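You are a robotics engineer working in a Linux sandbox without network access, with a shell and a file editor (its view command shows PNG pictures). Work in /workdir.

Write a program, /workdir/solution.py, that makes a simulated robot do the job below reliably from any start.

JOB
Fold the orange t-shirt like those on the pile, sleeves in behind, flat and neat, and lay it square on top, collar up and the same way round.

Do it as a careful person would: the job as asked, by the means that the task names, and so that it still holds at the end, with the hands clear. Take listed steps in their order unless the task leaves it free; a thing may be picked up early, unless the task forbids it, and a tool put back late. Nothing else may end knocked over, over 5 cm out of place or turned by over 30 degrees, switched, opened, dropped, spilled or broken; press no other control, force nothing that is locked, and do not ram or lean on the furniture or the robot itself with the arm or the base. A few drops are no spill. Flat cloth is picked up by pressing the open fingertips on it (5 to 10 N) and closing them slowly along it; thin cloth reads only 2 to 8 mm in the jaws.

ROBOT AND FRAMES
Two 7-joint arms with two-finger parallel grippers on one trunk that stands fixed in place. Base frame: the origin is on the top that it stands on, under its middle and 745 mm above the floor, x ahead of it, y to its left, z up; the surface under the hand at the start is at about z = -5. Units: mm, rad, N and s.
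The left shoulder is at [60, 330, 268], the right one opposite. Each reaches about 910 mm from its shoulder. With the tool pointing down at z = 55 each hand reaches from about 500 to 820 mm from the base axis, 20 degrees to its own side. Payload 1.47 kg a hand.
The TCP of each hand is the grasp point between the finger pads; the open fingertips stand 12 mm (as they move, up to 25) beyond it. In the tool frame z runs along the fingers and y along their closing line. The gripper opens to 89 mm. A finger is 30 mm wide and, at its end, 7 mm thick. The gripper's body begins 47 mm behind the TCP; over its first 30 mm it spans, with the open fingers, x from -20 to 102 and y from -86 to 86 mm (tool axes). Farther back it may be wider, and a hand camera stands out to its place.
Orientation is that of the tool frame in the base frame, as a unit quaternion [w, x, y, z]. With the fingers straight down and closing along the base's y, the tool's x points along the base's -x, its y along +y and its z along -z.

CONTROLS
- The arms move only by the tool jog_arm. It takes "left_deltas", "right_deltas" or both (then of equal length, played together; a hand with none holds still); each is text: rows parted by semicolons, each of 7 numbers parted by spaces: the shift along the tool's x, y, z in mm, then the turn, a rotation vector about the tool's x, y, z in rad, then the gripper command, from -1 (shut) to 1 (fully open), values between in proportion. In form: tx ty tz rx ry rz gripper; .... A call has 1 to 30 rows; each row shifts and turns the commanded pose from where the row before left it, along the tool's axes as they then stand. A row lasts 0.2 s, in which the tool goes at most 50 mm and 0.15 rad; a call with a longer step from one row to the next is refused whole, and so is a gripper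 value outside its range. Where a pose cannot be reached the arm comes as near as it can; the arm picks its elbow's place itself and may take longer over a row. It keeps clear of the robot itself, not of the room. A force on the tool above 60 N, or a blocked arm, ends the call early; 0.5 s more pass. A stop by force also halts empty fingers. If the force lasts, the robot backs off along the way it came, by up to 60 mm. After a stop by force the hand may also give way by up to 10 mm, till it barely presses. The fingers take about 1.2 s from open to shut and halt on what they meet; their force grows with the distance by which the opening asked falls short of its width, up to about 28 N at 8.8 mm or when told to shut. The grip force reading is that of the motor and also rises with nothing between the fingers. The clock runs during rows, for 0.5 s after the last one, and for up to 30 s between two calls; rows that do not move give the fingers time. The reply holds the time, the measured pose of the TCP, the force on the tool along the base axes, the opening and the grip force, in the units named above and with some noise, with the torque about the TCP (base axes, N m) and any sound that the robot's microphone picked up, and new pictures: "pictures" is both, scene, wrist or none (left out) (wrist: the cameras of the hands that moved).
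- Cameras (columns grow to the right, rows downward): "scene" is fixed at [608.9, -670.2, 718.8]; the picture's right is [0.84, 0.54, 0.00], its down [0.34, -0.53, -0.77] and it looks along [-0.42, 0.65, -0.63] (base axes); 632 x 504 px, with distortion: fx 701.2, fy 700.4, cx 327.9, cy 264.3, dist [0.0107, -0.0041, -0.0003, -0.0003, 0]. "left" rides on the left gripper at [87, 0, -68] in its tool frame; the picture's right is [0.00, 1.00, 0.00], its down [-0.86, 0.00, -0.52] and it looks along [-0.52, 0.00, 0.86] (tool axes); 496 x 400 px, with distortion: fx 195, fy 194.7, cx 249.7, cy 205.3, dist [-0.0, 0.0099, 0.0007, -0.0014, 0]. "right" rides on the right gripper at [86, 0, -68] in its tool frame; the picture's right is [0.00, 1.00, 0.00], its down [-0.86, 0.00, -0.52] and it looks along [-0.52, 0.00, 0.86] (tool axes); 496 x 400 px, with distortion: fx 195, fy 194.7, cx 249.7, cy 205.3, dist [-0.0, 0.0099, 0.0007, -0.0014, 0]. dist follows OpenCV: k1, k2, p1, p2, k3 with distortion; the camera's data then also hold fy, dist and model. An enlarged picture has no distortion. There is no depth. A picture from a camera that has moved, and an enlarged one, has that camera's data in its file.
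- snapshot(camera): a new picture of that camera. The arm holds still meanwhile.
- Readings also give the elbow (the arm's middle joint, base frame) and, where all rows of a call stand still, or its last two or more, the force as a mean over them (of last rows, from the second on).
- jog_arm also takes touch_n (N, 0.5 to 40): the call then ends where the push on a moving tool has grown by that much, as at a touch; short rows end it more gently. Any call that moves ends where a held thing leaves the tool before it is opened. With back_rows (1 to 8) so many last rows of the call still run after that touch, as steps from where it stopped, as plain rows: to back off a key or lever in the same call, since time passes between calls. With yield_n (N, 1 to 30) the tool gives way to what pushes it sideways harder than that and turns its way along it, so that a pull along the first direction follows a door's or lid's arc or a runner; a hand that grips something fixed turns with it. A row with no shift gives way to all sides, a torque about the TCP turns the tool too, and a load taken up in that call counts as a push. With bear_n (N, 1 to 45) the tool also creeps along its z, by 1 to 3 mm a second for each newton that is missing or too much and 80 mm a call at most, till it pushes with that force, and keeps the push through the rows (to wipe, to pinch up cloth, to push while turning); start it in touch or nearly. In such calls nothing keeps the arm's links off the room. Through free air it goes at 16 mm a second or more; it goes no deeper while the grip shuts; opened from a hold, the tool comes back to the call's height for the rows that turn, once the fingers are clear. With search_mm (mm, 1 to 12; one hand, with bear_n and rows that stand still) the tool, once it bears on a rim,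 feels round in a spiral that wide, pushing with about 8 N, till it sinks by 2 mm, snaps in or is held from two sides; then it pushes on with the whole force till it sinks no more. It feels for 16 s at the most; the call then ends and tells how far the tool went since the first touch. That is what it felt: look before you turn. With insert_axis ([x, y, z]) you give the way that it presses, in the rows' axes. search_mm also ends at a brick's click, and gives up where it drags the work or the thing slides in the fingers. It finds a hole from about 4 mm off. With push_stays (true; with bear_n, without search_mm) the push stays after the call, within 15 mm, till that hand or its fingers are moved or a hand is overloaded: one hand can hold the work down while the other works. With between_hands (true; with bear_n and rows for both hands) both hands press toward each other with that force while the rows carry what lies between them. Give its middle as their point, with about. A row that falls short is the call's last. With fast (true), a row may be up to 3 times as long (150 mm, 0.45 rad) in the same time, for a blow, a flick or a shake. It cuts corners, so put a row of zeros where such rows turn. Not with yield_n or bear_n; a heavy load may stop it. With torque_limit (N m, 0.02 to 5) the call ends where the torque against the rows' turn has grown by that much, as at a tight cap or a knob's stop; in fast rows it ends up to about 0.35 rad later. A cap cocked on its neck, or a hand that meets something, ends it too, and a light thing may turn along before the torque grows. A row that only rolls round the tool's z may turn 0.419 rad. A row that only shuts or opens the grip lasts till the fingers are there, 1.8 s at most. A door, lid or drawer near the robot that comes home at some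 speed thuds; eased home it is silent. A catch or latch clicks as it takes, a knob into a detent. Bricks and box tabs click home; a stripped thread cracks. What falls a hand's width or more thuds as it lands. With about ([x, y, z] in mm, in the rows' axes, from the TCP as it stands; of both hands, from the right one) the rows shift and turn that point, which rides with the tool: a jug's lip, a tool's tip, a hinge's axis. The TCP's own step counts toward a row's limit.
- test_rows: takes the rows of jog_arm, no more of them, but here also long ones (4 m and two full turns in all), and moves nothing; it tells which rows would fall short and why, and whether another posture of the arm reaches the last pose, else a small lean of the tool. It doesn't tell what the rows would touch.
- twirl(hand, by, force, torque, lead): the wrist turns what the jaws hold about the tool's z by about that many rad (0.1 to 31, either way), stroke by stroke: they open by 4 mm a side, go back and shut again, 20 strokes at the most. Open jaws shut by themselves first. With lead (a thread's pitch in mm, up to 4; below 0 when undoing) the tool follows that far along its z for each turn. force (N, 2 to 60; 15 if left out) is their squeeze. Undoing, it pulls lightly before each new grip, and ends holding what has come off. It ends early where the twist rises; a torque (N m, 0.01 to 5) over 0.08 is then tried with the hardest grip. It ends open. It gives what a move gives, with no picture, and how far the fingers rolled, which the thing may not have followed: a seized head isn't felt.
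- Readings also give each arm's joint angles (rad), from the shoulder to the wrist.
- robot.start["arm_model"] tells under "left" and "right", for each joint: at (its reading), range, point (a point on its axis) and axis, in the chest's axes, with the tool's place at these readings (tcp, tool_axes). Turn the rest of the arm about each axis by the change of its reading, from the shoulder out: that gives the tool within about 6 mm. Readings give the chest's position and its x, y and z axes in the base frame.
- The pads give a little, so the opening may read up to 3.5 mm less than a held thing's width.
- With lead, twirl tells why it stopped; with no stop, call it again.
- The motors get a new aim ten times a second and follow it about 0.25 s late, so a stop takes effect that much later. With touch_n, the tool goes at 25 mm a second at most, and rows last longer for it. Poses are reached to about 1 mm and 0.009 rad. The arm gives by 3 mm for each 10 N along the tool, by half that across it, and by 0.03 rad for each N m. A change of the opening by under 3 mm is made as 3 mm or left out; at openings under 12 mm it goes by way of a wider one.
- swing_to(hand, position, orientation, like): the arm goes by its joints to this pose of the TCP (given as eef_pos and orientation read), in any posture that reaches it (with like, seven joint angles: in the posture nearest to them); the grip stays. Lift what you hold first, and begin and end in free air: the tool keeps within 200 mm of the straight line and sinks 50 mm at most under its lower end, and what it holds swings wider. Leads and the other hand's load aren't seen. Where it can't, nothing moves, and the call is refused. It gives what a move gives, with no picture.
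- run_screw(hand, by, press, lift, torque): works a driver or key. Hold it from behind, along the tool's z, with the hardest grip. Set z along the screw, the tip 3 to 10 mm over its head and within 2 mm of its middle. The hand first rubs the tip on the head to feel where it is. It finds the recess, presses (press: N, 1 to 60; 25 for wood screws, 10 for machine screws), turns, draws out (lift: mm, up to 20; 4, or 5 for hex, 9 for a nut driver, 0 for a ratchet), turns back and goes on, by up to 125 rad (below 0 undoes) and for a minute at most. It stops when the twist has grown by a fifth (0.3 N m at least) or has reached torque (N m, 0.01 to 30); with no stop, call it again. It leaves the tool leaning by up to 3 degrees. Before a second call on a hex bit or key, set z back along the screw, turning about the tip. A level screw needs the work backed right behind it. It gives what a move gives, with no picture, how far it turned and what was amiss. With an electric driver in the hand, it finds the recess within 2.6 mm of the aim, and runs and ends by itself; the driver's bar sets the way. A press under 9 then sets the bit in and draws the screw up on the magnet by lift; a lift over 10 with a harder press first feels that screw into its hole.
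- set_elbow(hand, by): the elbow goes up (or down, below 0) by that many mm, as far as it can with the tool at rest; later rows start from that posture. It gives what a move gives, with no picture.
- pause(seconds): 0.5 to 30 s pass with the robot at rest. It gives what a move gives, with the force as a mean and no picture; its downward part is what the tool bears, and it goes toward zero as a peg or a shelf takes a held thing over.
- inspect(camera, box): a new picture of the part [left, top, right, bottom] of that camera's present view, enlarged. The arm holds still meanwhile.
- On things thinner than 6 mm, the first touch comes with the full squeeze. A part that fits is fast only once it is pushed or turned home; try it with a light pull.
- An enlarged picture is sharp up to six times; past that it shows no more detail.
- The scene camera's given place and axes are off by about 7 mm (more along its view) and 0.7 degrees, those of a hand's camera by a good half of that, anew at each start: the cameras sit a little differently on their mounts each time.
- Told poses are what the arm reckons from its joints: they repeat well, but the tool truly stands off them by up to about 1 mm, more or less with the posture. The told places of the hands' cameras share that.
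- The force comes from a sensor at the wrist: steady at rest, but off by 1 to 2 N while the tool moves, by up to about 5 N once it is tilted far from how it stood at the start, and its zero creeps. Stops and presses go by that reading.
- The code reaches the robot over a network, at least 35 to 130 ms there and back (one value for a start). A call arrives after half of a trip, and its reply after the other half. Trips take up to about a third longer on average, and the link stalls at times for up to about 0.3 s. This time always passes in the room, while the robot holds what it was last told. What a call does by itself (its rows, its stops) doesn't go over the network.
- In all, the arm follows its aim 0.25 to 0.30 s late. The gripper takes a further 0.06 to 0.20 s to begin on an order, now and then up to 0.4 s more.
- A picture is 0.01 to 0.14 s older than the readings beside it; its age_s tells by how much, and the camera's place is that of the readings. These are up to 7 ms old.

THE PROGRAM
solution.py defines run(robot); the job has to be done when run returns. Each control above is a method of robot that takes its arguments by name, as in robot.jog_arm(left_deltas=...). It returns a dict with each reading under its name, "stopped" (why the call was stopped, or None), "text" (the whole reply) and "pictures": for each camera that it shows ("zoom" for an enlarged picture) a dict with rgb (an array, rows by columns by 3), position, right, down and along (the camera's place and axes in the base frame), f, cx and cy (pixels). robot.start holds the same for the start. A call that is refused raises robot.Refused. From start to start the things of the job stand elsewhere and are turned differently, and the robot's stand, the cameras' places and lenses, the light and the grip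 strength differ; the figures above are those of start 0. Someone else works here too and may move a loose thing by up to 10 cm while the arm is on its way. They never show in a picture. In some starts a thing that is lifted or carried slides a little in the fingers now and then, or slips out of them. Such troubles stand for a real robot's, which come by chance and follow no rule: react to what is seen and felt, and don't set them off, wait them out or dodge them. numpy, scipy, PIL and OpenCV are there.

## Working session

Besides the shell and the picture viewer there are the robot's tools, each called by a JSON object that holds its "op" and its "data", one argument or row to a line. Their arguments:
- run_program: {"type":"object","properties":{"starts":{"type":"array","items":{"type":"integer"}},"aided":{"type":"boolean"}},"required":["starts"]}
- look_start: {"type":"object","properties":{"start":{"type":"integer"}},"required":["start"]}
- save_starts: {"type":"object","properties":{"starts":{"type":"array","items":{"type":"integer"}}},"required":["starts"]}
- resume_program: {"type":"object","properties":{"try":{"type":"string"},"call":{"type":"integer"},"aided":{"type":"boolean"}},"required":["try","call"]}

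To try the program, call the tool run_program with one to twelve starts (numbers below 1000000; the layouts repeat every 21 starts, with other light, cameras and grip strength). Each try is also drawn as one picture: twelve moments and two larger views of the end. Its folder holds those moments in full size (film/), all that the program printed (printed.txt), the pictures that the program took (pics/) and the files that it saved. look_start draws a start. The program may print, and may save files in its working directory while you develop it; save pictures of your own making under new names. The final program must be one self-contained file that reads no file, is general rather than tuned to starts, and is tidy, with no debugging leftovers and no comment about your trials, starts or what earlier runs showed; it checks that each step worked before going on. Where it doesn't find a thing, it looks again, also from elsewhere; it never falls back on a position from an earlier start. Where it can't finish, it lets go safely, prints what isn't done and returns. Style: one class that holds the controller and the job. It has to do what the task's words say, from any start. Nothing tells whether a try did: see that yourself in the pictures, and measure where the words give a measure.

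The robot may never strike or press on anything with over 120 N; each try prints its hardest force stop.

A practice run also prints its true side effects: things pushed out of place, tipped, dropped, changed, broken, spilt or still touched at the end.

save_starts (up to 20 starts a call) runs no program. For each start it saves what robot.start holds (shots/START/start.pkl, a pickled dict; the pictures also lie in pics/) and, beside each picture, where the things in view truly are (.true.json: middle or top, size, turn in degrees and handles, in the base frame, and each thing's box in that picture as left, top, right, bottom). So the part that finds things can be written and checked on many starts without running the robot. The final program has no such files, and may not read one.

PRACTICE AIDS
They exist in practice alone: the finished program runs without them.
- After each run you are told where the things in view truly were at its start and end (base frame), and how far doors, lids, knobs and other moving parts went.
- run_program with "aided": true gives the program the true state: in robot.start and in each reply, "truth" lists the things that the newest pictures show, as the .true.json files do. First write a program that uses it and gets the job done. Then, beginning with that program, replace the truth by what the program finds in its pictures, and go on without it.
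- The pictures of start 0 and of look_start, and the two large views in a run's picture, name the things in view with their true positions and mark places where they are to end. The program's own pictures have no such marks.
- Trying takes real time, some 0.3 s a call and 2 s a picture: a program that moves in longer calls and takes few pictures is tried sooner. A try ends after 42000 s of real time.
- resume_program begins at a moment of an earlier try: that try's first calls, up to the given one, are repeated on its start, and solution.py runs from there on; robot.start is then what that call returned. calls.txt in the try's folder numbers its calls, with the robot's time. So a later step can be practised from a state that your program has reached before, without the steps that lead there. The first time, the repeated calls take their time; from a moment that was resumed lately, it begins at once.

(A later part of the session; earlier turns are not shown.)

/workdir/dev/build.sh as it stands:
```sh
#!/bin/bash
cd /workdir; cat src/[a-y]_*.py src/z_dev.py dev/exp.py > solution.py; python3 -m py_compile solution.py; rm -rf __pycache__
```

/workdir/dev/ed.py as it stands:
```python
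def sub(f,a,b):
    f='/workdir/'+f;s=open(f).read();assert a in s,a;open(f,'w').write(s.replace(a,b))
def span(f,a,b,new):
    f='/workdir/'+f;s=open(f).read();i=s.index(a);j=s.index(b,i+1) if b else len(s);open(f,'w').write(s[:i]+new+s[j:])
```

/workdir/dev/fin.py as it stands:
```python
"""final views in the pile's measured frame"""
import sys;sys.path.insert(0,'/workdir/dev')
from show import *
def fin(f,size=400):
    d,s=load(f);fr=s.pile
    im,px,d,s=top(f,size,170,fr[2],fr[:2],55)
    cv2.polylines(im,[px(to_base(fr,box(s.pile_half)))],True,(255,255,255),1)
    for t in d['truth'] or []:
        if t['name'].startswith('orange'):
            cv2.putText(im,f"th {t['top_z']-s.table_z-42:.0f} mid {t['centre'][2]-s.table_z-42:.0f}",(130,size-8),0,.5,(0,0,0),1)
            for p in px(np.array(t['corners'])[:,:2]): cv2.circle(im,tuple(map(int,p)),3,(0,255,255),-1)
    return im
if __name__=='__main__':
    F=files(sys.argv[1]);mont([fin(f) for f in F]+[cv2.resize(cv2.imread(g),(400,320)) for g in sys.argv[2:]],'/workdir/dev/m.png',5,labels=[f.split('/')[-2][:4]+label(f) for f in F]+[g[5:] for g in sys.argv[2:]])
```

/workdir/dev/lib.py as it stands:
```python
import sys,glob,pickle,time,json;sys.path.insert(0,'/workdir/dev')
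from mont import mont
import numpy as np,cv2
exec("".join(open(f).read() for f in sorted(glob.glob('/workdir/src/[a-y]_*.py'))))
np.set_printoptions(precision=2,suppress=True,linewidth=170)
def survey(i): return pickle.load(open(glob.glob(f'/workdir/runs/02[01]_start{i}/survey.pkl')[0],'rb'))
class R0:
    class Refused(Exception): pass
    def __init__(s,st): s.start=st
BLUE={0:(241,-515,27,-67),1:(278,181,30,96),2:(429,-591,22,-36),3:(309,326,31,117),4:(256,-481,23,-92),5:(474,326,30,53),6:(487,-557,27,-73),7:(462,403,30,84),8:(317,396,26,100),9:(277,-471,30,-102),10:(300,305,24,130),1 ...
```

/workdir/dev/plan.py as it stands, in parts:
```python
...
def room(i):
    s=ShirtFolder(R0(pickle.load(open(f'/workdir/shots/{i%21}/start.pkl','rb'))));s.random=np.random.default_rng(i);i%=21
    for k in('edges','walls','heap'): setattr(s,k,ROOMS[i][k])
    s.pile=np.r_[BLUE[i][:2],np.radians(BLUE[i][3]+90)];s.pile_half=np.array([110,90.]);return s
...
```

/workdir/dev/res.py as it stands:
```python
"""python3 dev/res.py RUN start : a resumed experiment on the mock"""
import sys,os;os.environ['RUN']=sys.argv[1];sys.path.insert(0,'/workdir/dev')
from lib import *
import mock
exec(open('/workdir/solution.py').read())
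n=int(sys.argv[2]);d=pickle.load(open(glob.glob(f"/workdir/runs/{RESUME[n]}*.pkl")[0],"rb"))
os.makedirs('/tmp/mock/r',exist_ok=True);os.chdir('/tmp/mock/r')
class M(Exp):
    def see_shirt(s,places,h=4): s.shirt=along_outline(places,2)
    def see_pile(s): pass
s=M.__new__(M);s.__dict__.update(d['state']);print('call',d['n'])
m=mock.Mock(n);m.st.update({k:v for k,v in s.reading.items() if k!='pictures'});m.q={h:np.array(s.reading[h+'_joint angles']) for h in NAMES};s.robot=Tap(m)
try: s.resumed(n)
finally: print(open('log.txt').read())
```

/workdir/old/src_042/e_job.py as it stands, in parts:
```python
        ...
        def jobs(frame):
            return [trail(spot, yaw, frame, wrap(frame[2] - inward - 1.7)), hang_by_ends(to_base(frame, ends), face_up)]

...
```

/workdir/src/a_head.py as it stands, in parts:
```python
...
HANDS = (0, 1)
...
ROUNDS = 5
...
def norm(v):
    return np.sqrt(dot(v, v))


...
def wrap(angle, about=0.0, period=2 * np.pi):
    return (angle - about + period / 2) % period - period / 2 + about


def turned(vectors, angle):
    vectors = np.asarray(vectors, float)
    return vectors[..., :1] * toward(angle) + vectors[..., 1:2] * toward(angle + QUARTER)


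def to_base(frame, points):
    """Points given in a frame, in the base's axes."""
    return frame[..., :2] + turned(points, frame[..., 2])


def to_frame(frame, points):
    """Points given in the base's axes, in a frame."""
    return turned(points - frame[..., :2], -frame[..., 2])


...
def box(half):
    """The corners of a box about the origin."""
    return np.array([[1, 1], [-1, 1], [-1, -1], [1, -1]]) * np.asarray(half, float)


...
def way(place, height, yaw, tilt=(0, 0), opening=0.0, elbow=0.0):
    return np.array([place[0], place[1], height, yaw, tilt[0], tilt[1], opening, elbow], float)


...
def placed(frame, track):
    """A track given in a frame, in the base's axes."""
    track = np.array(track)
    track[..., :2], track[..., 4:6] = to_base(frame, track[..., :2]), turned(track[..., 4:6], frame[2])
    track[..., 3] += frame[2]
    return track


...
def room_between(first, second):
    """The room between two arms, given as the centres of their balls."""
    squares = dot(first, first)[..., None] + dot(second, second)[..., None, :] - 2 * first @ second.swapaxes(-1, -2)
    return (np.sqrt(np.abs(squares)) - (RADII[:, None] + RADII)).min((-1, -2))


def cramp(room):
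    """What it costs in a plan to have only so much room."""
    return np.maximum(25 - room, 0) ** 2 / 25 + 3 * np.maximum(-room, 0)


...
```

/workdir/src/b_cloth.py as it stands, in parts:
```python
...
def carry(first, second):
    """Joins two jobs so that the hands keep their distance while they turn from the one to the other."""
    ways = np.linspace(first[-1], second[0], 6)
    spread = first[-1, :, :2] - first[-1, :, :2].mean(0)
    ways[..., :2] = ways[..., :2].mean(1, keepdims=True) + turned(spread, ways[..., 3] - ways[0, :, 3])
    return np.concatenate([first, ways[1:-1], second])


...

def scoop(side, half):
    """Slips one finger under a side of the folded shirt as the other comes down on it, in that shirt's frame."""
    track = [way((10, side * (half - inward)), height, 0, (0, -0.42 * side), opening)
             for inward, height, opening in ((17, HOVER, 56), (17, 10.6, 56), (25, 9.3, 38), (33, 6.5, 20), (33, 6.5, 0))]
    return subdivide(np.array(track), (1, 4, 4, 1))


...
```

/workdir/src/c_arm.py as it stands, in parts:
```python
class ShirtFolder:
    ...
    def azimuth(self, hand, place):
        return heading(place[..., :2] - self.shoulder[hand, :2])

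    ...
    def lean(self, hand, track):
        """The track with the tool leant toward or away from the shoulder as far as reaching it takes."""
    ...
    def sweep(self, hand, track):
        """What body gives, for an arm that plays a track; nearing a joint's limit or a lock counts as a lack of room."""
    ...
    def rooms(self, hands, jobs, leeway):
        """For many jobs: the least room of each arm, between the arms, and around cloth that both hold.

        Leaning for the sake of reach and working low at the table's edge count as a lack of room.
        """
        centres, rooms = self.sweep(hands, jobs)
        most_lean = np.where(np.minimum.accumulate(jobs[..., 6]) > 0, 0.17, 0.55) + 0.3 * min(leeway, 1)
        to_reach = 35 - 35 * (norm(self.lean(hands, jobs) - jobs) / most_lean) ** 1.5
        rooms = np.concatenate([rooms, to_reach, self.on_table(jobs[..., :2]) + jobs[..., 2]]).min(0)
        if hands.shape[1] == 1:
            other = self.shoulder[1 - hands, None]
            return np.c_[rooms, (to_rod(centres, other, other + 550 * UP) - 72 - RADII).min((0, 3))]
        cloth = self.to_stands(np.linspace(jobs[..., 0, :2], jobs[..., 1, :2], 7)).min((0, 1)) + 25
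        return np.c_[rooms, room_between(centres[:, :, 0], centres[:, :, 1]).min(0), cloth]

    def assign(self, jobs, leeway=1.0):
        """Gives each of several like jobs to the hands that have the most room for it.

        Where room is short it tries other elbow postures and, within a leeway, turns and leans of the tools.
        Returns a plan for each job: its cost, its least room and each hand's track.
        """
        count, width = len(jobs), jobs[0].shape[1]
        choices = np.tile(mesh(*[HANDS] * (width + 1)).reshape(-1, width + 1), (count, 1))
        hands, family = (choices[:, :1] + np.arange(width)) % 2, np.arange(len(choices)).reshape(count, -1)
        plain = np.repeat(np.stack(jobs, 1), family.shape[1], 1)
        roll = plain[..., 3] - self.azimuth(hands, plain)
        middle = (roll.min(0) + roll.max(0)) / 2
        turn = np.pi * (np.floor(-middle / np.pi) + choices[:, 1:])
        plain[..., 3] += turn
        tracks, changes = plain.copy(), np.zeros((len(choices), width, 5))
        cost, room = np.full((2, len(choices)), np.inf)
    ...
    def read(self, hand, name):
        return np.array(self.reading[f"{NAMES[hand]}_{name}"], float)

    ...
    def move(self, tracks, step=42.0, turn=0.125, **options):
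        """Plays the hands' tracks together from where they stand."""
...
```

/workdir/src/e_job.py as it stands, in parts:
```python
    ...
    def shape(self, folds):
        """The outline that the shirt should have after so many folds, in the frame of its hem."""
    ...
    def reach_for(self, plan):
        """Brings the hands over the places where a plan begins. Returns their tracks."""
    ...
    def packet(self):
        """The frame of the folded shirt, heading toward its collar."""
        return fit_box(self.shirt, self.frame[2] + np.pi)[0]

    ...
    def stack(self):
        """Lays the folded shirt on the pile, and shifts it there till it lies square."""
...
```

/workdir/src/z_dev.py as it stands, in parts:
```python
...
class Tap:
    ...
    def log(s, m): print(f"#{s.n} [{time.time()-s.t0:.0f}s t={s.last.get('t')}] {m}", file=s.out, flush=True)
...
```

View /workdir/dev/m.png

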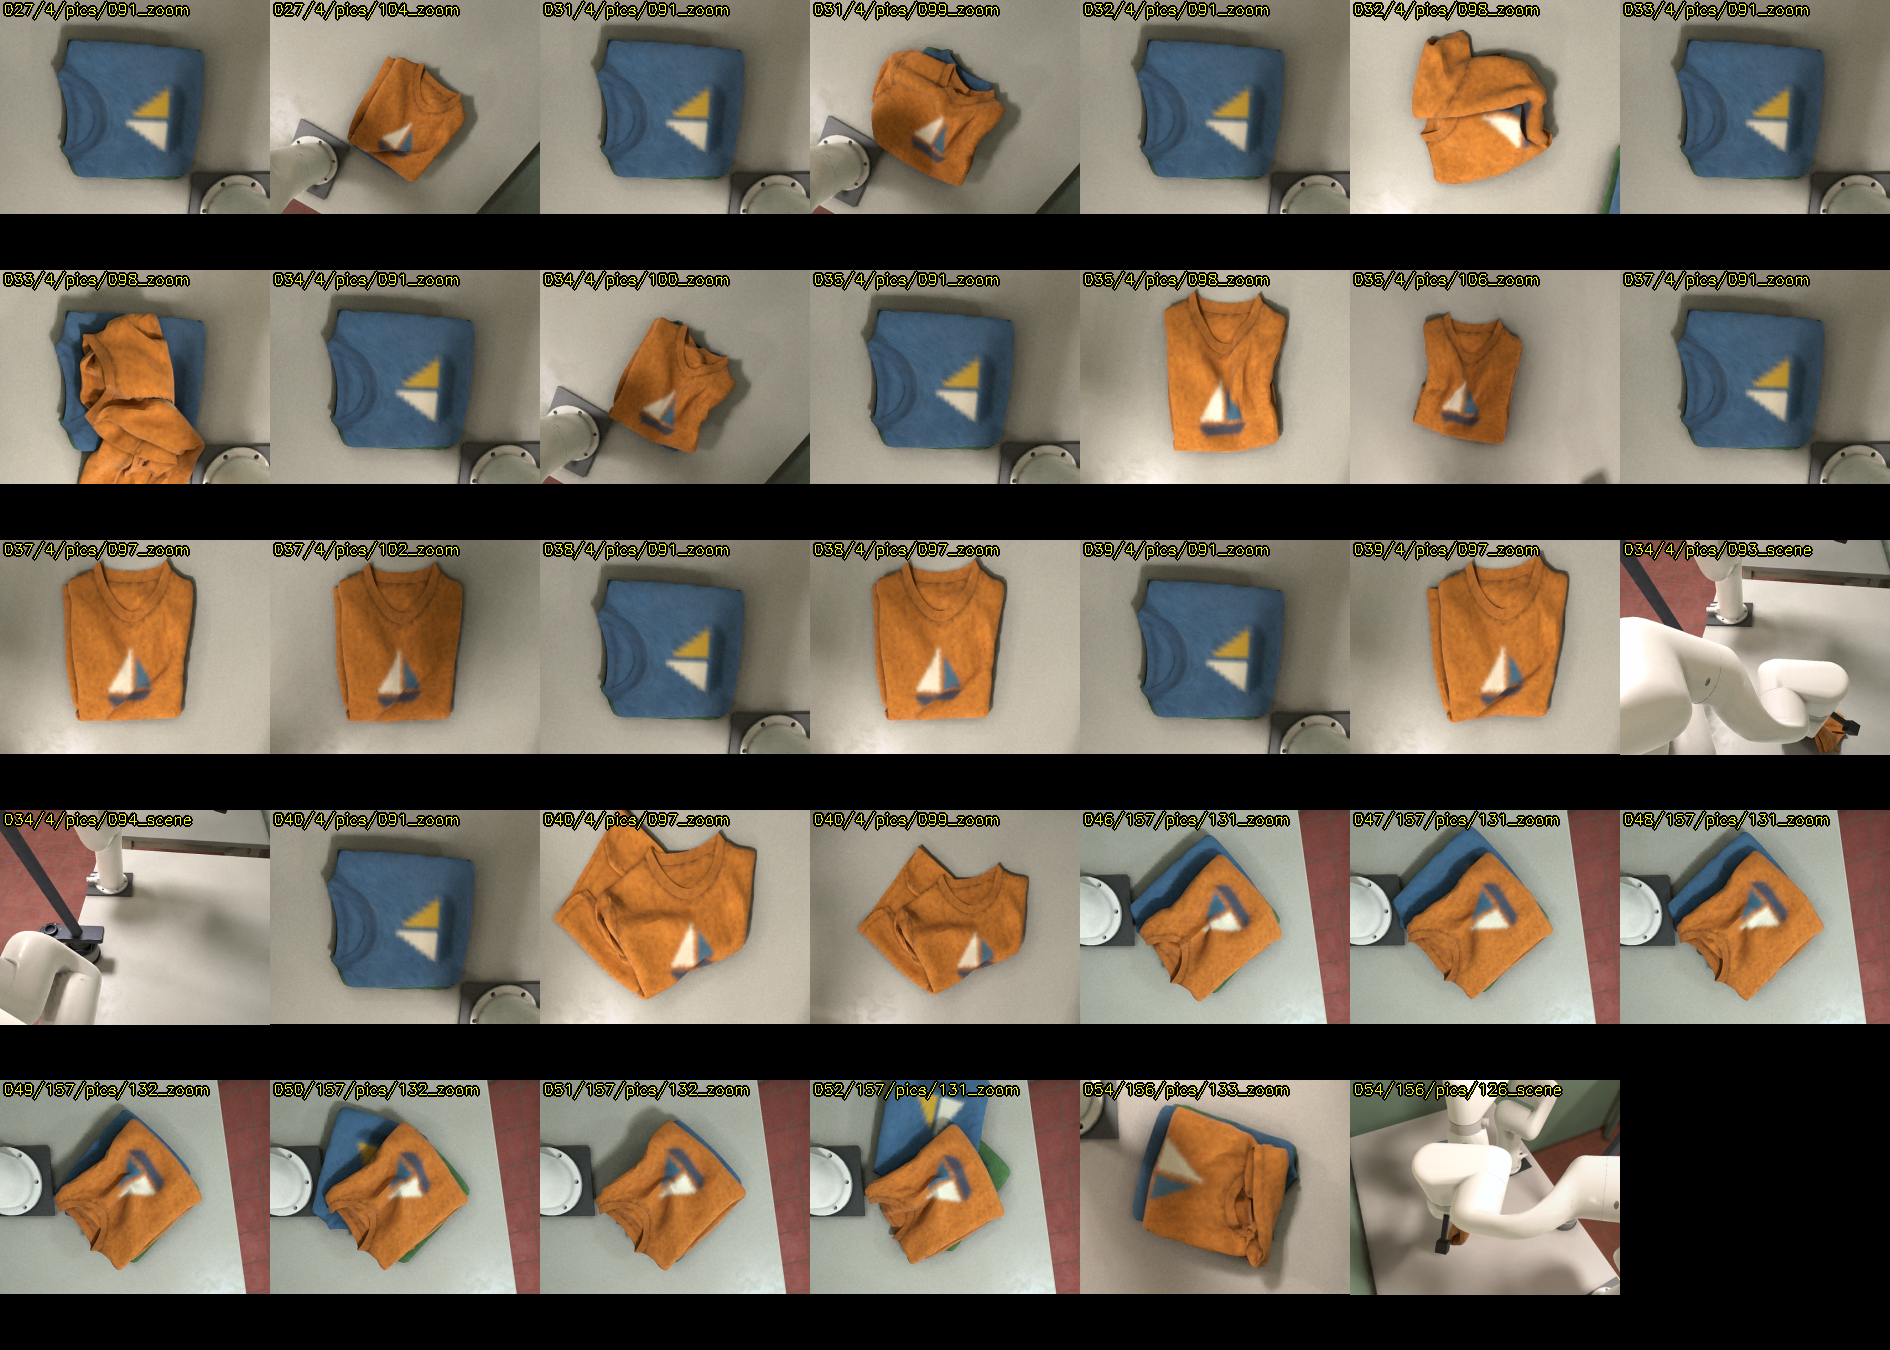

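```bash
cd /workdir && cat dev/plan.py dev/why.py dev/two.py; grep -E "SITE fold" runs/063_*/log.txt | sed 's/.log.txt.*SITE//'; grep REFUSED runs/063_start183/log.txt | sed 's/.*REFUSED//' | sed 's/[0-9]\+/N/g' | sort | uniq -c; grep -B6 -m1 "REFUSED" runs/063_start186/log.txt | cut -c1-250;  tail -12 runs/063_start186/log.txt | cut -c1-250
```

```text
import sys,os;os.environ['OMP_NUM_THREADS']=os.environ['OPENBLAS_NUM_THREADS']='1';sys.path.insert(0,'/workdir/dev')
from lib import *
SRC="".join(open(f).read() for f in sorted(glob.glob('/workdir/src/[a-y]_*.py')))
for ab in os.environ.get('SUB','').split('||'):
    if ab: a,b=ab.split('=>');assert a in SRC,a;SRC=SRC.replace(a,b)
exec(SRC)
exec(open('/workdir/dev/why.py').read())
ROOMS=pickle.load(open('/workdir/runs/rooms.pkl','rb'))
def room(i):
    s=ShirtFolder(R0(pickle.load(open(f'/workdir/shots/{i%21}/start.pkl','rb'))));s.random=np.random.default_rng(i);i%=21
    for k in('edges','walls','heap'): setattr(s,k,ROOMS[i][k])
    s.pile=np.r_[BLUE[i][:2],np.radians(BLUE[i][3]+90)];s.pile_half=np.array([110,90.]);return s
def canvas(s):
    im=np.full((280,400,3),255,np.uint8)
    def px(p): p=np.asarray(p);return np.c_[(800-p[:,1])/4,(880-p[:,0])/4].astype(np.int32)
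    P=mesh(880-4*np.arange(280.),800-4*np.arange(400.));im[np.minimum(s.on_table(P),s.to_things(P))<0]=190
    im[(s.walls[:,2]-P@s.walls[:,:2].T).min(-1)<0]=(90,140,90)
    def draw(p,c,closed=True): cv2.polylines(im,[px(p)],closed,c,1,cv2.LINE_AA)
    draw(to_base(s.pile,[(0,0),(110,0)]),(255,0,0))
    return im,draw
def TOWS(s,F,draw):
    s.frame=F;s.shirt=to_base(F,s.shape(3));out=[]
    def tow(goal):
        out.extend(s.tows([s.packet()],goal,to_frame(s.packet(),s.shirt),50));s.shirt=to_base(goal,along_outline(box(s.pile_half),2));s.frame=goal+(0,0,np.pi)
    s.tow=tow;s.see_shirt=lambda *a:0;s.lies_as=lambda k:True
    d=s.tow_costs([s.packet()],s.pile)[0];t0=time.time();s.line_up();print(f'   direct {d:.0f} cpu {time.time()-t0:.0f}')
    if out: draw(s.shirt,(200,0,200));draw(list(out[0][2].values())[0],(200,0,200),False)
    tow(s.pile);return out
def one(i):
    s=room(i);t0=time.time()
    c,F=s.folding_site(lay_by_hem);t1=time.time();im,draw=canvas(s)
    P=[s.assign([lay_by_hem(F)])[0]]+[s.assign([s.next_fold(k,s.shape(k),F)],.8)[0] for k in range(3)]+TOWS(s,F,draw)
    draw(to_base(F,SHIRT),(0,120,255));(h,t),=P[-1][2].items();draw(t,(0,160,0),False)
    for w in t[14:26]: draw(w[:2]+80*unit(w[4:6])+np.outer((110,-110),toward(w[3])),(100,200,100))
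    print(i,F.round(1),f'cost {c:.0f} cpu {t1-t0:.0f} clear {s.to_things(to_base(F,along_outline(SHIRT,10))).min():.0f}',*[f'{p[1]:.0f}/{p[0]:.0f}' for p in P],*[f'\n     {k} '+why(s,p[2]) for k,p in enumerate(P) if p[1]<5],flush=True)
    return im
if __name__=='__main__':
  import multiprocessing as mp
  L=list(map(int,sys.argv[1:])) or range(20)
  mont(mp.Pool(2).map(one,L,1),'/workdir/dev/m.png',5,labels=list(map(str,L)))
import textwrap
_src=open('/workdir/src/c_arm.py').read()
_b=textwrap.dedent(_src[_src.index("    def body("):_src.index("    def sweep(")])
_b=_b[:_b.index("    return centres,")].replace("def body","def body_terms")+"    return centres,[g-RADII for g in gaps],np.concatenate([200*np.minimum(joints-self.model_range[hand,:,0],self.model_range[hand,:,1]-joints)-16,100*joints[...,5:6]+3],-1)\n"
exec(_b)
def why(s,tr):
    hands=np.array(list(tr));job=np.stack(list(tr.values()),1);got={}
    def body(h,j,o): got['t']=body_terms(s,h,j,o);got['q']=j;return got['t'][0],np.full(j.shape[:-1],999.)
    s.body=body;_,lean=s.sweep(hands,job);del s.body;ln=norm(s.lean(hands,job)-job)
    c,gaps,lim=got['t'];T=len(c);o=[]
    for n,g in zip(['table','pile','own','other','foot','bracket','mast']+['wall']*len(s.walls)+['lim','lock','lean','edge'],gaps+[lim,np.where(lean<lim.min(-1)-.1,lean,99)[...,None],(35-35*(ln/(np.where(np.minimum.accumulate(job[...,6])>0,.17,.55)+.25*(len(job)<30)))**1.5)[...,None],(s.on_table(job[...,:2])+job[...,2])[...,None]]):
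        for i,h in enumerate(hands):
            t,b=np.unravel_index(g[:,i].argmin(),g[:,i].shape);o.append((g[:,i].min(),f"{'LR'[h]}:{n}{b}@{t}/{T}"))
    if len(hands)==2:
        g=norm(c[:,0,:,None]-c[:,1,None])-RADII[:,None]-RADII;k=np.unravel_index(g.argmin(),g.shape);o.append((g.min(),f"arms{k[1]}-{k[2]}@{k[0]}/{T}"))
        o.append((s.to_stands(np.linspace(job[:,0,:2],job[:,1,:2],7)).min()+25,'cloth'))
    return " ".join(f"{n}={v:.0f}" for v,n in sorted(o)[:4] if v<20)
import sys,os;os.environ['OMP_NUM_THREADS']=os.environ['OPENBLAS_NUM_THREADS']='1';sys.path.insert(0,'/workdir/dev')
from lib import *
ROOMS=pickle.load(open('/workdir/runs/rooms.pkl','rb'))
exec(open('/workdir/dev/why.py').read())
def mk(i):
    s=ShirtFolder(R0(pickle.load(open(f'/workdir/shots/{i}/start.pkl','rb'))))
    for k in('edges','walls','table_z'): setattr(s,k,ROOMS[i][k])
    s.pile=np.r_[BLUE[i][:2],np.radians(BLUE[i][3]+90)];s.pile_half=np.array([110.,90]);return s
if __name__=='__main__':
  for i in range(20):
    s=mk(i);out=[]
    for yaw in (QUARTER,0):
        job=np.array([[way((x,y),z+42,yaw,(t,-.18*np.sign(y)),o) for y in (68,-68)] for x,z,t,o in((-100,240,0,0),(-100,190,0,0),(30,70,-.2,0),(75,8,-.3,0),(95,10,-.3,40),(95,70,-.3,40))])
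        c,r,t=s.assign([placed(s.pile,job)],3)[0]
        out.append(f"{c:5.0f} {r:4.0f} tilts {[round(float(norm(s.lean(h,v)[:,4:6]).max()),1) for h,v in sorted(t.items())]} {why(s,t)[:50]:50}")
    print(i,*out)
runs/063_start169 folding_site cost=304 [ 376.3  -380.9     1.81] 189s
runs/063_start169 folding_site cost=299 [ 389.06 -372.15    1.87] 40s
runs/063_start170 folding_site cost=187 [ 628.04 -264.64    2.88] 188s
runs/063_start170 folding_site cost=156 [ 569.96 -206.15    2.55] 49s
runs/063_start171 folding_site cost=391 [344.01 179.01   4.51] 187s
runs/063_start171 folding_site cost=289 [286.33 165.6    4.71] 39s
runs/063_start173 folding_site cost=366 [426.4  231.24   4.12] 112s
runs/063_start173 folding_site cost=479 [420.   237.6    4.15] 22s
runs/063_start176 folding_site cost=200 [433.04 171.44   4.35] 206s
runs/063_start176 folding_site cost=182 [421.   159.31   4.4 ] 52s
runs/063_start176 folding_site cost=182 [422.4  152.03   4.35] 42s
runs/063_start178 folding_site cost=275 [ 483.42 -322.08    2.05] 188s
runs/063_start178 folding_site cost=274 [ 445.63 -294.34    2.01] 49s
runs/063_start180 folding_site cost=420 [ 355.59 -430.78    1.71] 172s
runs/063_start180 folding_site cost=410 [ 348.01 -421.15    1.67] 44s
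runs/063_start182 folding_site cost=338 [438.45 228.54   4.1 ] 111s
runs/063_start182 folding_site cost=373 [455.89 204.42   4.03] 26s
runs/063_start182 folding_site cost=383 [446.54 206.43   4.04] 35s
runs/063_start183 folding_site cost=635 [ 176.97 -213.35    1.39] 139s
runs/063_start183 folding_site cost=771 [ 136.77 -241.23    1.11] 29s
runs/063_start183 folding_site cost=613 [ 158.14 -216.72    1.3 ] 50s
runs/063_start183 folding_site cost=483 [ 150.24 -205.54    1.06] 26s
runs/063_start184 folding_site cost=255 [453.33 166.94   4.35] 268s
runs/063_start184 folding_site cost=219 [443.39 163.97   4.36] 74s
runs/063_start186 folding_site cost=356 [387.32 455.81   4.72] 217s
runs/063_start186 folding_site cost=329 [387.32 455.81   4.72] 53s
runs/063_start187 folding_site cost=365 [ 334.5  -415.44    1.72] 189s
runs/063_start187 folding_site cost=364 [ 329.52 -419.1     1.7 ] 59s
    138  swing_to it found no way there; nothing moved
#128 [2859s t=None] HOLD room=3 cost=34 0:[483.0, 69.0] yaw=0.0 tilt=0.20,0.43 j3=-0.5 1:[326.0, 59.0] yaw=0.0 tilt=0.16,0.21 j3=0.3
#129 [2860s t=427.4]   move<settle<approach<reach_for<reach_for  396 186 484 o=50.4 F=0 0 0 q=0.6 -0.1 0.0 1.4 -0.3 2.0 2.1 | 251 -429 576 o=24.0 F=0 0 0 q=-0.5 -0.5 0.0 1.4 0.0 2.2 -0.5
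#130 [2863s t=431.3]   swing<swing<approach<reach_for<reach_for  396 186 484 o=50.4 F=0 -0 0 q=0.6 -0.1 0.0 1.4 -0.3 2.0 2.1 | 324 56 275 o=24.0 F=-0 0 0 q=0.7 -0.1 0.3 2.1 0.0 1.0 0.9
#131 [2864s t=432.6]   swing<swing<approach<reach_for<reach_for  396 186 484 o=50.4 F=0 0 0 q=0.6 -0.1 0.0 1.4 -0.3 2.0 2.1 | 324 56 115 o=24.0 F=-0 0 0 q=0.7 0.1 0.3 2.4 -0.1 0.6 1.0
#132 [2866s t=435.3]   swing<swing<approach<reach_for<reach_for  489 69 115 o=50.4 F=1 0 0 q=0.9 0.4 -0.4 1.9 0.3 1.1 0.4 | 324 56 115 o=24.0 F=0 0 -0 q=0.7 0.1 0.3 2.4 -0.1 0.6 1.0
#133 [2867s t=436.7]   move<settle<approach<reach_for<reach_for  488 69 115 o=50.4 F=0 0 0 q=0.9 0.4 -0.4 1.9 0.3 1.1 0.4 | 324 56 115 o=49.9 F=-0 0 0 q=0.7 0.1 0.3 2.4 -0.1 0.6 1.0
#134 [2871s t=438.1]   move<take_hold<fold_once  489 70 18 o=50.4 F=0 -0 3 q=0.9 0.6 -0.4 1.9 0.4 0.9 0.3 | 323 57 18 o=49.9 F=0 1 0 q=0.8 0.3 0.2 2.4 -0.3 0.3 1.2
#135 [2903s t=441.2]   move<take_hold<fold_once  489 69 20 o=4.8 F=2 1 6 q=0.9 0.6 -0.4 1.9 0.4 0.9 0.3 | 324 60 19 o=4.8 F=-0 1 7 q=0.8 0.3 0.2 2.4 -0.3 0.3 1.2
#136 [2956s t=447.6]   move<fold_once  472 477 132 o=24.0 F=0 0 -0 q=0.1 0.3 -0.7 2.0 0.5 1.3 -0.7 | 300 448 124 o=24.4 F=0 1 0 q=1.3 1.1 0.1 0.9 -0.4 0.7 1.5
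#136 [2957s t=447.6] TROUBLE fold_and_stack: there is no free way for the arms
#137 [2959s t=450.5]   move<try_move<let_go  472 477 132 o=40.0 F=0 0 -0 q=0.1 0.3 -0.7 2.0 0.5 1.3 -0.7 | 300 448 126 o=40.5 F=-0 1 0 q=1.3 1.1 0.1 0.9 -0.4 0.7 1.5
#138 [2959s t=452.1]   move<try_move<let_go  472 477 154 o=40.0 F=0 0 -0 q=0.1 0.3 -0.7 1.9 0.4 1.4 -0.7 | 300 448 151 o=40.5 F=-0 1 0 q=1.3 1.0 0.1 0.9 -0.4 0.7 1.5
```

```bash
cd /workdir && cat > dev/two2.py <<'E'
import sys;sys.path.insert(0,'/workdir/dev')
from plan import *
G=float(sys.argv[1])
def down(side,half=90):
    L=G+108
    t=[way((G-L*r**2*.95,side*(half-24)),50+r*L,0,(0,-.42*side)) for r in (1,.75,.5,.25,.05)]
    return np.array([t[0]+way((0,0),25,0)]+t+[t[-1]+way((0,side*d),z,0,opening=26) for d,z in((0,3),(35,3),(35,50))])
def one(i):
    s=room(i);job=placed(s.pile,np.stack([down(1),down(-1)],1));R=s.random;best=(1e9,)
    for first in HANDS:
      for flips in itertools.product((0,1),(0,1)):
        hands=np.array([first,1-first]);j=job.copy();mid=(j[...,3]-s.azimuth(hands,j)).mean(0);j[...,3]+=np.pi*(np.floor(-mid/np.pi)+flips)
        mu=np.zeros((2,6));sd=np.ones((2,6))*(.4,.3,.3,.3,.3,.6)
        for it in range(8):
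            X=mu+sd*R.normal(size=(60,2,6));v=np.repeat(j[:,None],60,1);w=np.clip((j[:,0,2]-60)/150,0,1)[:,None,None,None];w[-1]=0
            v[...,3]+=X[...,0];v[...,4:6]+=X[...,1:3]*(1-w)+X[...,3:5]*w;v[...,7]=X[...,5];H=np.tile(hands,(60,1))
            c,r=s.sweep(H,v);lv=s.lean(H,v);lv2=s.lean(H,lv);rr=np.c_[r.min(0),room_between(c[:,:,0],c[:,:,1]).min(0),(100*(1.3-norm(lv2[...,4:6]))).min(0)]
            cost=cramp(rr).sum(1)+10*(X[...,:5]**2).sum((1,2));k=np.argsort(cost)[:10];mu=X[k].mean(0);sd=.5*sd+.5*X[k].std(0)
            if cost[k[0]]<best[0]: best=(cost[k[0]],rr[k[0]],hands,lv[:,k[0]],X[k[0]],v[:,k[0]])
            if it==2 and cost[k[0]]>best[0]+300: break
    c,rr,hands,lv,X,v=best
    print(i,f"{c:.0f}",rr.round(),hands,'lay tilt',turned(lv[5,:,4:6],-s.pile[2]).round(1).tolist(),'hang',turned(lv[1,:,4:6],-s.pile[2]).round(1).tolist(),'yaw',X[:,0].round(1),flush=True)
import multiprocessing as mp
mp.Pool(2).map(one,range(20),1)
E
time python3 dev/two2.py 55
```

```text
0 7 [24. 33. 74. 44. 78.] [0 1] lay tilt [[-0.0, -0.3], [0.1, 0.5]] hang [[-0.7, -0.4], [0.0, 0.2]] yaw [-0.3 -0.1]
1 3 [26. 28. 82. 91. 61.] [1 0] lay tilt [[-0.0, -0.3], [0.4, 0.4]] hang [[-0.1, -0.4], [0.0, 0.7]] yaw [ 0.1 -0.2]
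2 9 [41. 60. 36. 96. 25.] [1 0] lay tilt [[0.0, -0.1], [-0.1, 0.1]] hang [[-0.1, -0.3], [-0.2, 0.1]] yaw [ 0.1 -0. ]
3 1 [37. 29. 40. 90. 80.] [1 0] lay tilt [[0.1, -0.4], [0.3, 0.4]] hang [[-0.1, -0.4], [-0.0, 0.3]] yaw [ 0.  -0.1]
4 3 [24. 36. 39. 71. 80.] [0 1] lay tilt [[-0.0, -0.4], [-0.1, 0.4]] hang [[-0.4, -0.4], [0.1, 0.5]] yaw [-0.1 -0.1]
5 0 [33. 35. 86. 82. 87.] [1 0] lay tilt [[0.0, -0.4], [-0.0, 0.4]] hang [[-0.0, -0.5], [0.1, 0.4]] yaw [-0.  0.]
6 12 [ 40.  64.  26. 120.  25.] [1 0] lay tilt [[-0.1, 0.1], [0.1, -0.0]] hang [[-0.1, 0.0], [-0.1, -0.0]] yaw [0.2 0.4]
7 0 [34. 36. 84. 67. 89.] [1 0] lay tilt [[0.0, -0.4], [0.0, 0.4]] hang [[-0.1, -0.6], [-0.0, 0.4]] yaw [-0.1  0. ]
8 0 [35. 35. 34. 85. 83.] [1 0] lay tilt [[-0.0, -0.4], [0.1, 0.5]] hang [[-0.0, -0.4], [-0.1, 0.4]] yaw [-0.   0.1]
9 0 [26. 39. 75. 81. 85.] [0 1] lay tilt [[0.0, -0.5], [-0.0, 0.3]] hang [[-0.1, -0.4], [-0.0, 0.5]] yaw [ 0.  -0.1]
10 2 [37. 23. 73. 86. 69.] [1 0] lay tilt [[0.1, -0.4], [0.5, 0.3]] hang [[-0.1, -0.4], [0.0, 0.3]] yaw [0.2 0.3]
11 1 [31. 36. 69. 21. 83.] [1 0] lay tilt [[-0.1, -0.6], [-0.0, 0.4]] hang [[-0.5, -0.9], [-0.0, 0.5]] yaw [0. 0.]
12 2 [39. 22. 49. 85. 75.] [1 0] lay tilt [[0.2, -0.2], [0.4, 0.2]] hang [[-0.1, -0.4], [0.1, 0.5]] yaw [-0.2  0.1]
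13 0 [34. 36. 36. 67. 90.] [1 0] lay tilt [[-0.1, -0.4], [-0.0, 0.4]] hang [[-0.2, -0.6], [-0.0, 0.4]] yaw [ 0.1 -0. ]
14 0 [35. 36. 83. 86. 88.] [1 0] lay tilt [[-0.0, -0.4], [-0.0, 0.4]] hang [[0.0, -0.4], [0.1, 0.4]] yaw [-0.  -0.1]
16 212 [-27.  38.   6.  55.  83.] [0 1] lay tilt [[-0.1, -0.7], [-0.3, 0.2]] hang [[-0.3, -0.6], [-0.5, -0.1]] yaw [-0.3  0.3]
15 0 [30. 41. 38. 87. 66.] [1 0] lay tilt [[0.1, -0.4], [-0.2, -0.1]] hang [[0.1, -0.3], [-0.5, -0.3]] yaw [ 0.1 -0. ]
18 2 [30. 23. 48. 93. 80.] [0 1] lay tilt [[-0.1, -0.2], [-0.3, 0.4]] hang [[0.0, -0.4], [-0.1, 0.0]] yaw [-0.1  0.2]
17 0 [34. 38. 71. 88. 89.] [0 1] lay tilt [[-0.0, -0.4], [0.0, 0.3]] hang [[0.1, -0.4], [-0.0, 0.4]] yaw [0.  0.1]
19 3 [38. 23. 56. 97. 74.] [1 0] lay tilt [[0.0, -0.3], [0.4, 0.2]] hang [[0.1, -0.3], [0.2, 0.5]] yaw [-0.1 -0.1]
real	0m15.846s
user	0m26.674s
sys	0m1.903s
```

```bash
cd /workdir && cp -r src old/src_063 && cat > /tmp/e2.py <<'E'
import sys;sys.path.insert(0,'/workdir/dev')
from ed import *
sub('src/c_arm.py','''+ 0.3 * min(leeway, 1)''','''+ 0.3 * np.minimum(leeway[..., 0], 1)''')
sub('src/c_arm.py','''        count, width = len(jobs), jobs[0].shape[1]
''','''        count, width, leeway = len(jobs), jobs[0].shape[1], np.reshape(leeway, (-1, 1, 1, 1))
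''')
sub('src/a_head.py' if 'def scoop' in open('/workdir/src/a_head.py').read() else 'src/b_cloth.py','''def scoop(side, half):''','''def scoop(side, half, along=10):''')
sub('src/b_cloth.py','''    track = [way((10, side * (half - inward))''','''    track = [way((along, side * (half - inward))''')
E
python3 /tmp/e2.py; cat > dev/exp.py <<'E'
RESUME = {187: "063_start187/09", 176: "063_start176/11", 173: "063_start173/10", 170: "063_start170/09"}; ROUNDS = 1
RUN = int(os.getcwd().split("/")[-1][:3]) if "runs" in os.getcwd() else int(os.environ.get("RUN", 0))
P = dict(grip=50, taut=22, drag=8, low=10, out=35)
PLAN = {}
P.update(PLAN.get(RUN, {}))
def lift_across(packet, outline, goal, step_up):
    grip, up, down = P["grip"], [], []
    chest = outline[np.abs(outline[:, 0] - grip) < 15, 1]
    length = grip - np.percentile(outline[:, 0], 5)
    for side in (1, -1):
        half, tilt = (side * chest).max(), (0, -0.42 * side)
        arc = np.array([way((grip - 0.95 * length * share ** 2, side * (half - P["taut"])), 8 + share * length, 0, tilt) for share in (.07, .25, .5, .75, 1)])
        top = arc[-1] + way((0, 0), 25 + step_up, 0)
        up.append([*scoop(side, half, grip), *arc, top])
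        end = way((grip, side * (half - P["taut"])), step_up + P["low"], 0, tilt)
        down.append([top - way((P["drag"], 0), 0, 0), *(arc[:0:-1] + way((-P["drag"], 0), step_up, 0)), end,
                     *(end + way((0, side * d), z, 0, opening=28) for d, z in ((0, 2), (P["out"], 2), (P["out"], 60)))])
    up, down = placed(packet, np.stack(up, 1)), placed(np.r_[goal[:2], wrap(goal[2], packet[2])], np.stack(down, 1))
    job = carry(up, down)
    return job, np.clip((np.arange(len(job)) - 11) / 2, 0, 2.5)
class Exp(Dev):
    def vary(s, n): pass
    def across(s):
        job, leeway = lift_across(s.packet(), to_frame(s.packet(), s.shirt), s.pile, s.pile_height + 2)
        plan = min([s.assign([job], leeway)[0] for _ in range(3)], key=lambda p: p[0])
        tracks = s.reach_for(plan)
        s.robot.log(f"ends {[(t[-4] - job[-4, k]).round(2) for k, t in enumerate(tracks.values())]}")
        s.move({h: t[1:11] for h, t in tracks.items()})
        s.move({h: t[11:17] for h, t in tracks.items()}, step=32, pictures="both")
        s.move({h: t[17:] for h, t in tracks.items()}, step=32)
    def resumed(s, n):
        s.see_pile(); s.across()
        s.see_shirt(to_base(s.pile, box(s.pile_half + 10)), s.pile_height + 8)
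E
dev/build.sh; for n in 187 176 173; do python3 dev/res.py 64 $n 2>&1 | cut -c1-200 | grep -v "swing\|settle"; done
```

```text
call 93
#0 [2s t=0.0] HOLD room=-52 cost=402 1:[400.0, -392.0] yaw=1.8 tilt=0.42,0.54 j3=-0.7 0:[261.0, -420.0] yaw=-1.4 tilt=0.42,0.40 j3=0.5

Traceback (most recent call last):
  File "/workdir/dev/res.py", line 13, in <module>
    try: s.resumed(n)
         ~~~~~~~~~^^^
  File "<string>", line 1391, in resumed
  File "<string>", line 1385, in across
  File "<string>", line 1323, in reach_for
  File "<string>", line 1057, in reach_for
RuntimeError: the arms have no room for the next step
call 118
#0 [1s t=0.0] HOLD room=26 cost=2 1:[323.0, 144.0] yaw=1.2 tilt=0.42,0.42 j3=0.7 0:[467.0, 88.0] yaw=-1.9 tilt=0.42,0.48 j3=0.0
#4 [2s t=448.0] ends [array([ 0.  ,  0.  ,  0.  , -6.28,  0.  ,  0.  ,  0.  ,  0.7 ]), array([ 0.  ,  0.  ,  0.  , -9.38, -0.1 , -0.07,  0.  ,  0.  ])]
#5 [2s t=450.9]   move<across<resumed<<module>  461 90 24 o=4.5 F=-0 -0 0 q=0.5 0.6 0.0 1.8 0.1 1.2 -1.5 | 329 141 24 o=4.5 F=0 0 -0 q=0.7 0.7 0.6 1.9 -1.0 1.0 0.7
#6 [2s t=453.8]   move<across<resumed<<module>  419 -55 253 o=4.5 F=-0 -0 0 q=0.6 0.6 0.1 1.2 0.2 1.8 -1.2 | 263 3 254 o=4.5 F=0 0 -0 q=0.5 -0.4 0.7 2.3 -0.2 1.1 0.0
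#7 [2s t=460.3]   move<across<resumed<<module>  259 469 69 o=4.5 F=-0 -0 0 q=-0.1 -0.2 -0.7 2.7 0.2 1.0 -0.8 | 287 306 70 o=4.5 F=0 0 -0 q=0.6 0.8 0.6 1.7 -0.4 0.5 -2.0
#8 [2s t=461.8]   move<across<resumed<<module>  253 503 129 o=27.999399999999998 F=-0 -0 0 q=-0.2 -0.3 -0.7 2.6 0.1 1.2 -0.7 | 294 272 130 o=27.999399999999998 F=0 0 -0 q=0.5 0.6 0.8 1.8 -0.3 0.5 -2.0

call 96
#0 [2s t=0.0] HOLD room=21 cost=3 1:[322.0, 254.0] yaw=1.0 tilt=0.42,0.41 j3=-0.1 0:[456.0, 178.0] yaw=1.0 tilt=0.42,0.36 j3=-0.1
#5 [2s t=318.0] ends [array([ 0.  ,  0.  ,  0.  , -6.4 ,  0.04, -0.03,  0.  , -0.06]), array([ 0.  ,  0.  ,  0.  , -6.28,  0.05,  0.04,  0.  , -0.07])]
#6 [2s t=320.9]   move<across<resumed<<module>  451 180 28 o=4.5 F=-1 -0 0 q=0.5 0.5 -0.1 2.0 -0.0 1.1 1.5 | 327 251 28 o=4.5 F=-0 -0 0 q=1.3 0.9 -0.1 1.3 -0.4 1.1 0.4
#7 [2s t=323.8]   move<across<resumed<<module>  381 43 261 o=4.5 F=-1 -0 0 q=0.6 0.1 0.1 1.8 0.1 1.6 1.7 | 240 120 261 o=4.5 F=-0 -0 0 q=1.4 0.0 -0.1 1.9 -0.4 1.2 0.6
#8 [2s t=330.3]   move<across<resumed<<module>  503 482 135 o=27.999399999999998 F=-1 -0 0 q=-0.0 0.4 -0.5 1.9 0.4 1.3 1.9 | 383 283 135 o=27.999399999999998 F=-0 -0 0 q=1.1 0.6 -0.1 1.6 -0.1 0.5 -1.3
```

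{"op": "resume_program", "data": {
  "try": "063_start176",
  "call": 118,
  "aided": true
}}

```text
start 176: the program ran to its end; ended at 477 s after 13 calls; force stops 0; side effects: none; picture: runs/064_start176/film.png
truly, at the start (base frame, mm): orange t-shirt middle [347.0, 0.0, 21.0], its own corners (two of the hem, then the upper outer ends) [[331.0, 11.0, -4.0], [351.0, -53.0, -3.0], [363.0, -93.0, 1.0], [301.0, 88.0, -4.0]], the middle of its top edge [320.0, -111.0, -3.0], 24% lying open; folded blue t-shirt middle [317.0, 396.0, 26.0], turned 100.0 degrees; folded green t-shirt middle [308.0, 389.0, 5.0], turned 97.0 degrees
truly, at the end (base frame, mm): orange t-shirt middle [318.0, 404.0, 52.0], its own corners (two of the hem, then the upper outer ends) [[254.0, 348.0, 49.0], [241.0, 444.0, 49.0], [321.0, 452.0, 63.0], [277.0, 415.0, 42.0]], the middle of its top edge [209.0, 414.0, 38.0], 27% lying open; folded blue t-shirt middle [318.0, 396.0, 26.0], turned 100.0 degrees; folded green t-shirt middle [308.0, 389.0, 5.0], turned 97.0 degrees
```

```bash
cd /workdir; ls -d runs/06[4-9]*; cut -c1-200 runs/064_start176/log.txt | grep -v "swing\|settle"; python3 dev/fin.py '063_start176/12,064_start176/02' runs/064_start176/pics/*_{left,right,scene}.png
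```

```text
runs/064_start176
#119 [3s t=None] LOOK 12_see_pile z=-5.5 own=[[367, 148, 8], [448, 119, 12], [416, 40, 10], [412, 95, 2]] neck=[436, 156, -3] open=0.28 top=35.0
#119 [5s t=None] HOLD room=26 cost=2 1:[323.0, 144.0] yaw=1.2 tilt=0.42,0.42 j3=0.7 0:[467.0, 88.0] yaw=-1.9 tilt=0.42,0.48 j3=0.0
#123 [11s t=454.0] ends [array([ 0.  ,  0.  ,  0.  , -6.28,  0.  ,  0.  ,  0.  ,  0.7 ]), array([ 0.  ,  0.  ,  0.  , -9.38, -0.1 , -0.07,  0.  ,  0.  ])]
#124 [48s t=457.8]   move<across<resumed<run<<module>  462 89 26 o=8.0 F=-1 0 6 q=0.5 0.6 0.0 1.8 0.0 1.2 -1.4 | 330 142 26 o=7.7 F=1 -1 5 q=0.7 0.6 0.6 1.9 -1.0 1.0 0.7
#125 [96s t=460.8]   move<across<resumed<run<<module>  415 -54 248 o=7.7 F=-5 2 -1 q=0.6 0.6 0.2 1.2 0.2 1.8 -1.1 | 266 -0 249 o=7.7 F=5 -3 -0 q=0.5 -0.4 0.6 2.3 -0.2 1.1 0.0
#126 [203s t=467.4]   move<across<resumed<run<<module>  259 466 69 o=6.7 F=0 -4 6 q=-0.2 -0.2 -0.7 2.7 0.2 1.0 -0.8 | 283 311 75 o=7.2 F=1 4 0 q=0.7 0.8 0.6 1.7 -0.4 0.4 -2.0
#127 [225s t=469.9]   move<across<resumed<run<<module>  252 505 127 o=28.0 F=-1 -0 0 q=-0.2 -0.3 -0.7 2.6 0.1 1.2 -0.7 | 292 270 129 o=28.5 F=0 0 0 q=0.5 0.6 0.7 1.8 -0.3 0.5 -2.0
#131 [230s t=None] LOOK 13_resumed z=-5.5 own=[[254, 348, 49], [241, 444, 49], [321, 452, 63], [277, 415, 42]] neck=[209, 414, 38] open=0.27 top=81.0
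```

View /workdir/dev/m.png

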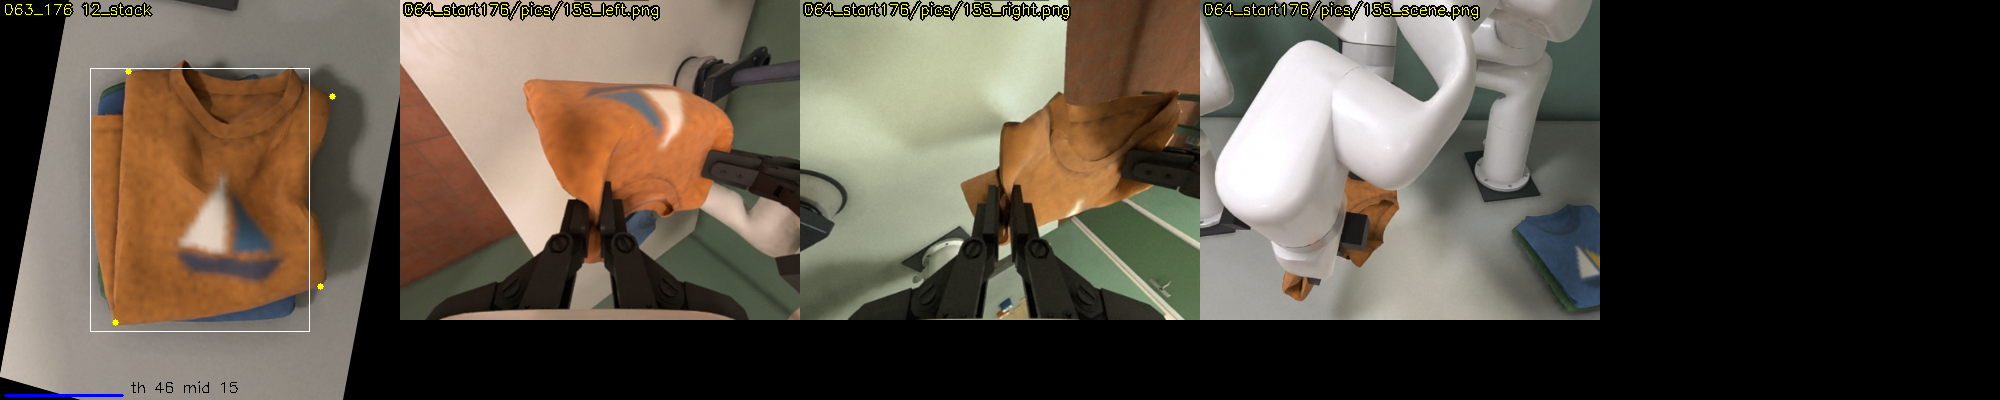

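```bash
cd /workdir && python3 dev/fin.py '063_start176/12,064_start176/13' runs/064_start176/film/*1[01]*; ls runs/064_start176/film runs/064_start176/pics
```

```text
runs/064_start176/film:
00_0s.png
01_18s.png
02_38s.png
03_76s.png
04_114s.png
05_142s.png
06_195s.png
07_255s.png
08_330s.png
09_370s.png
10_434s.png
11_477s.png

runs/064_start176/pics:
147_zoom.json
147_zoom.png
148_zoom.json
148_zoom.png
155_left.json
155_left.png
155_right.json
155_right.png
155_scene.json
155_scene.png
161_zoom.json
161_zoom.png
```

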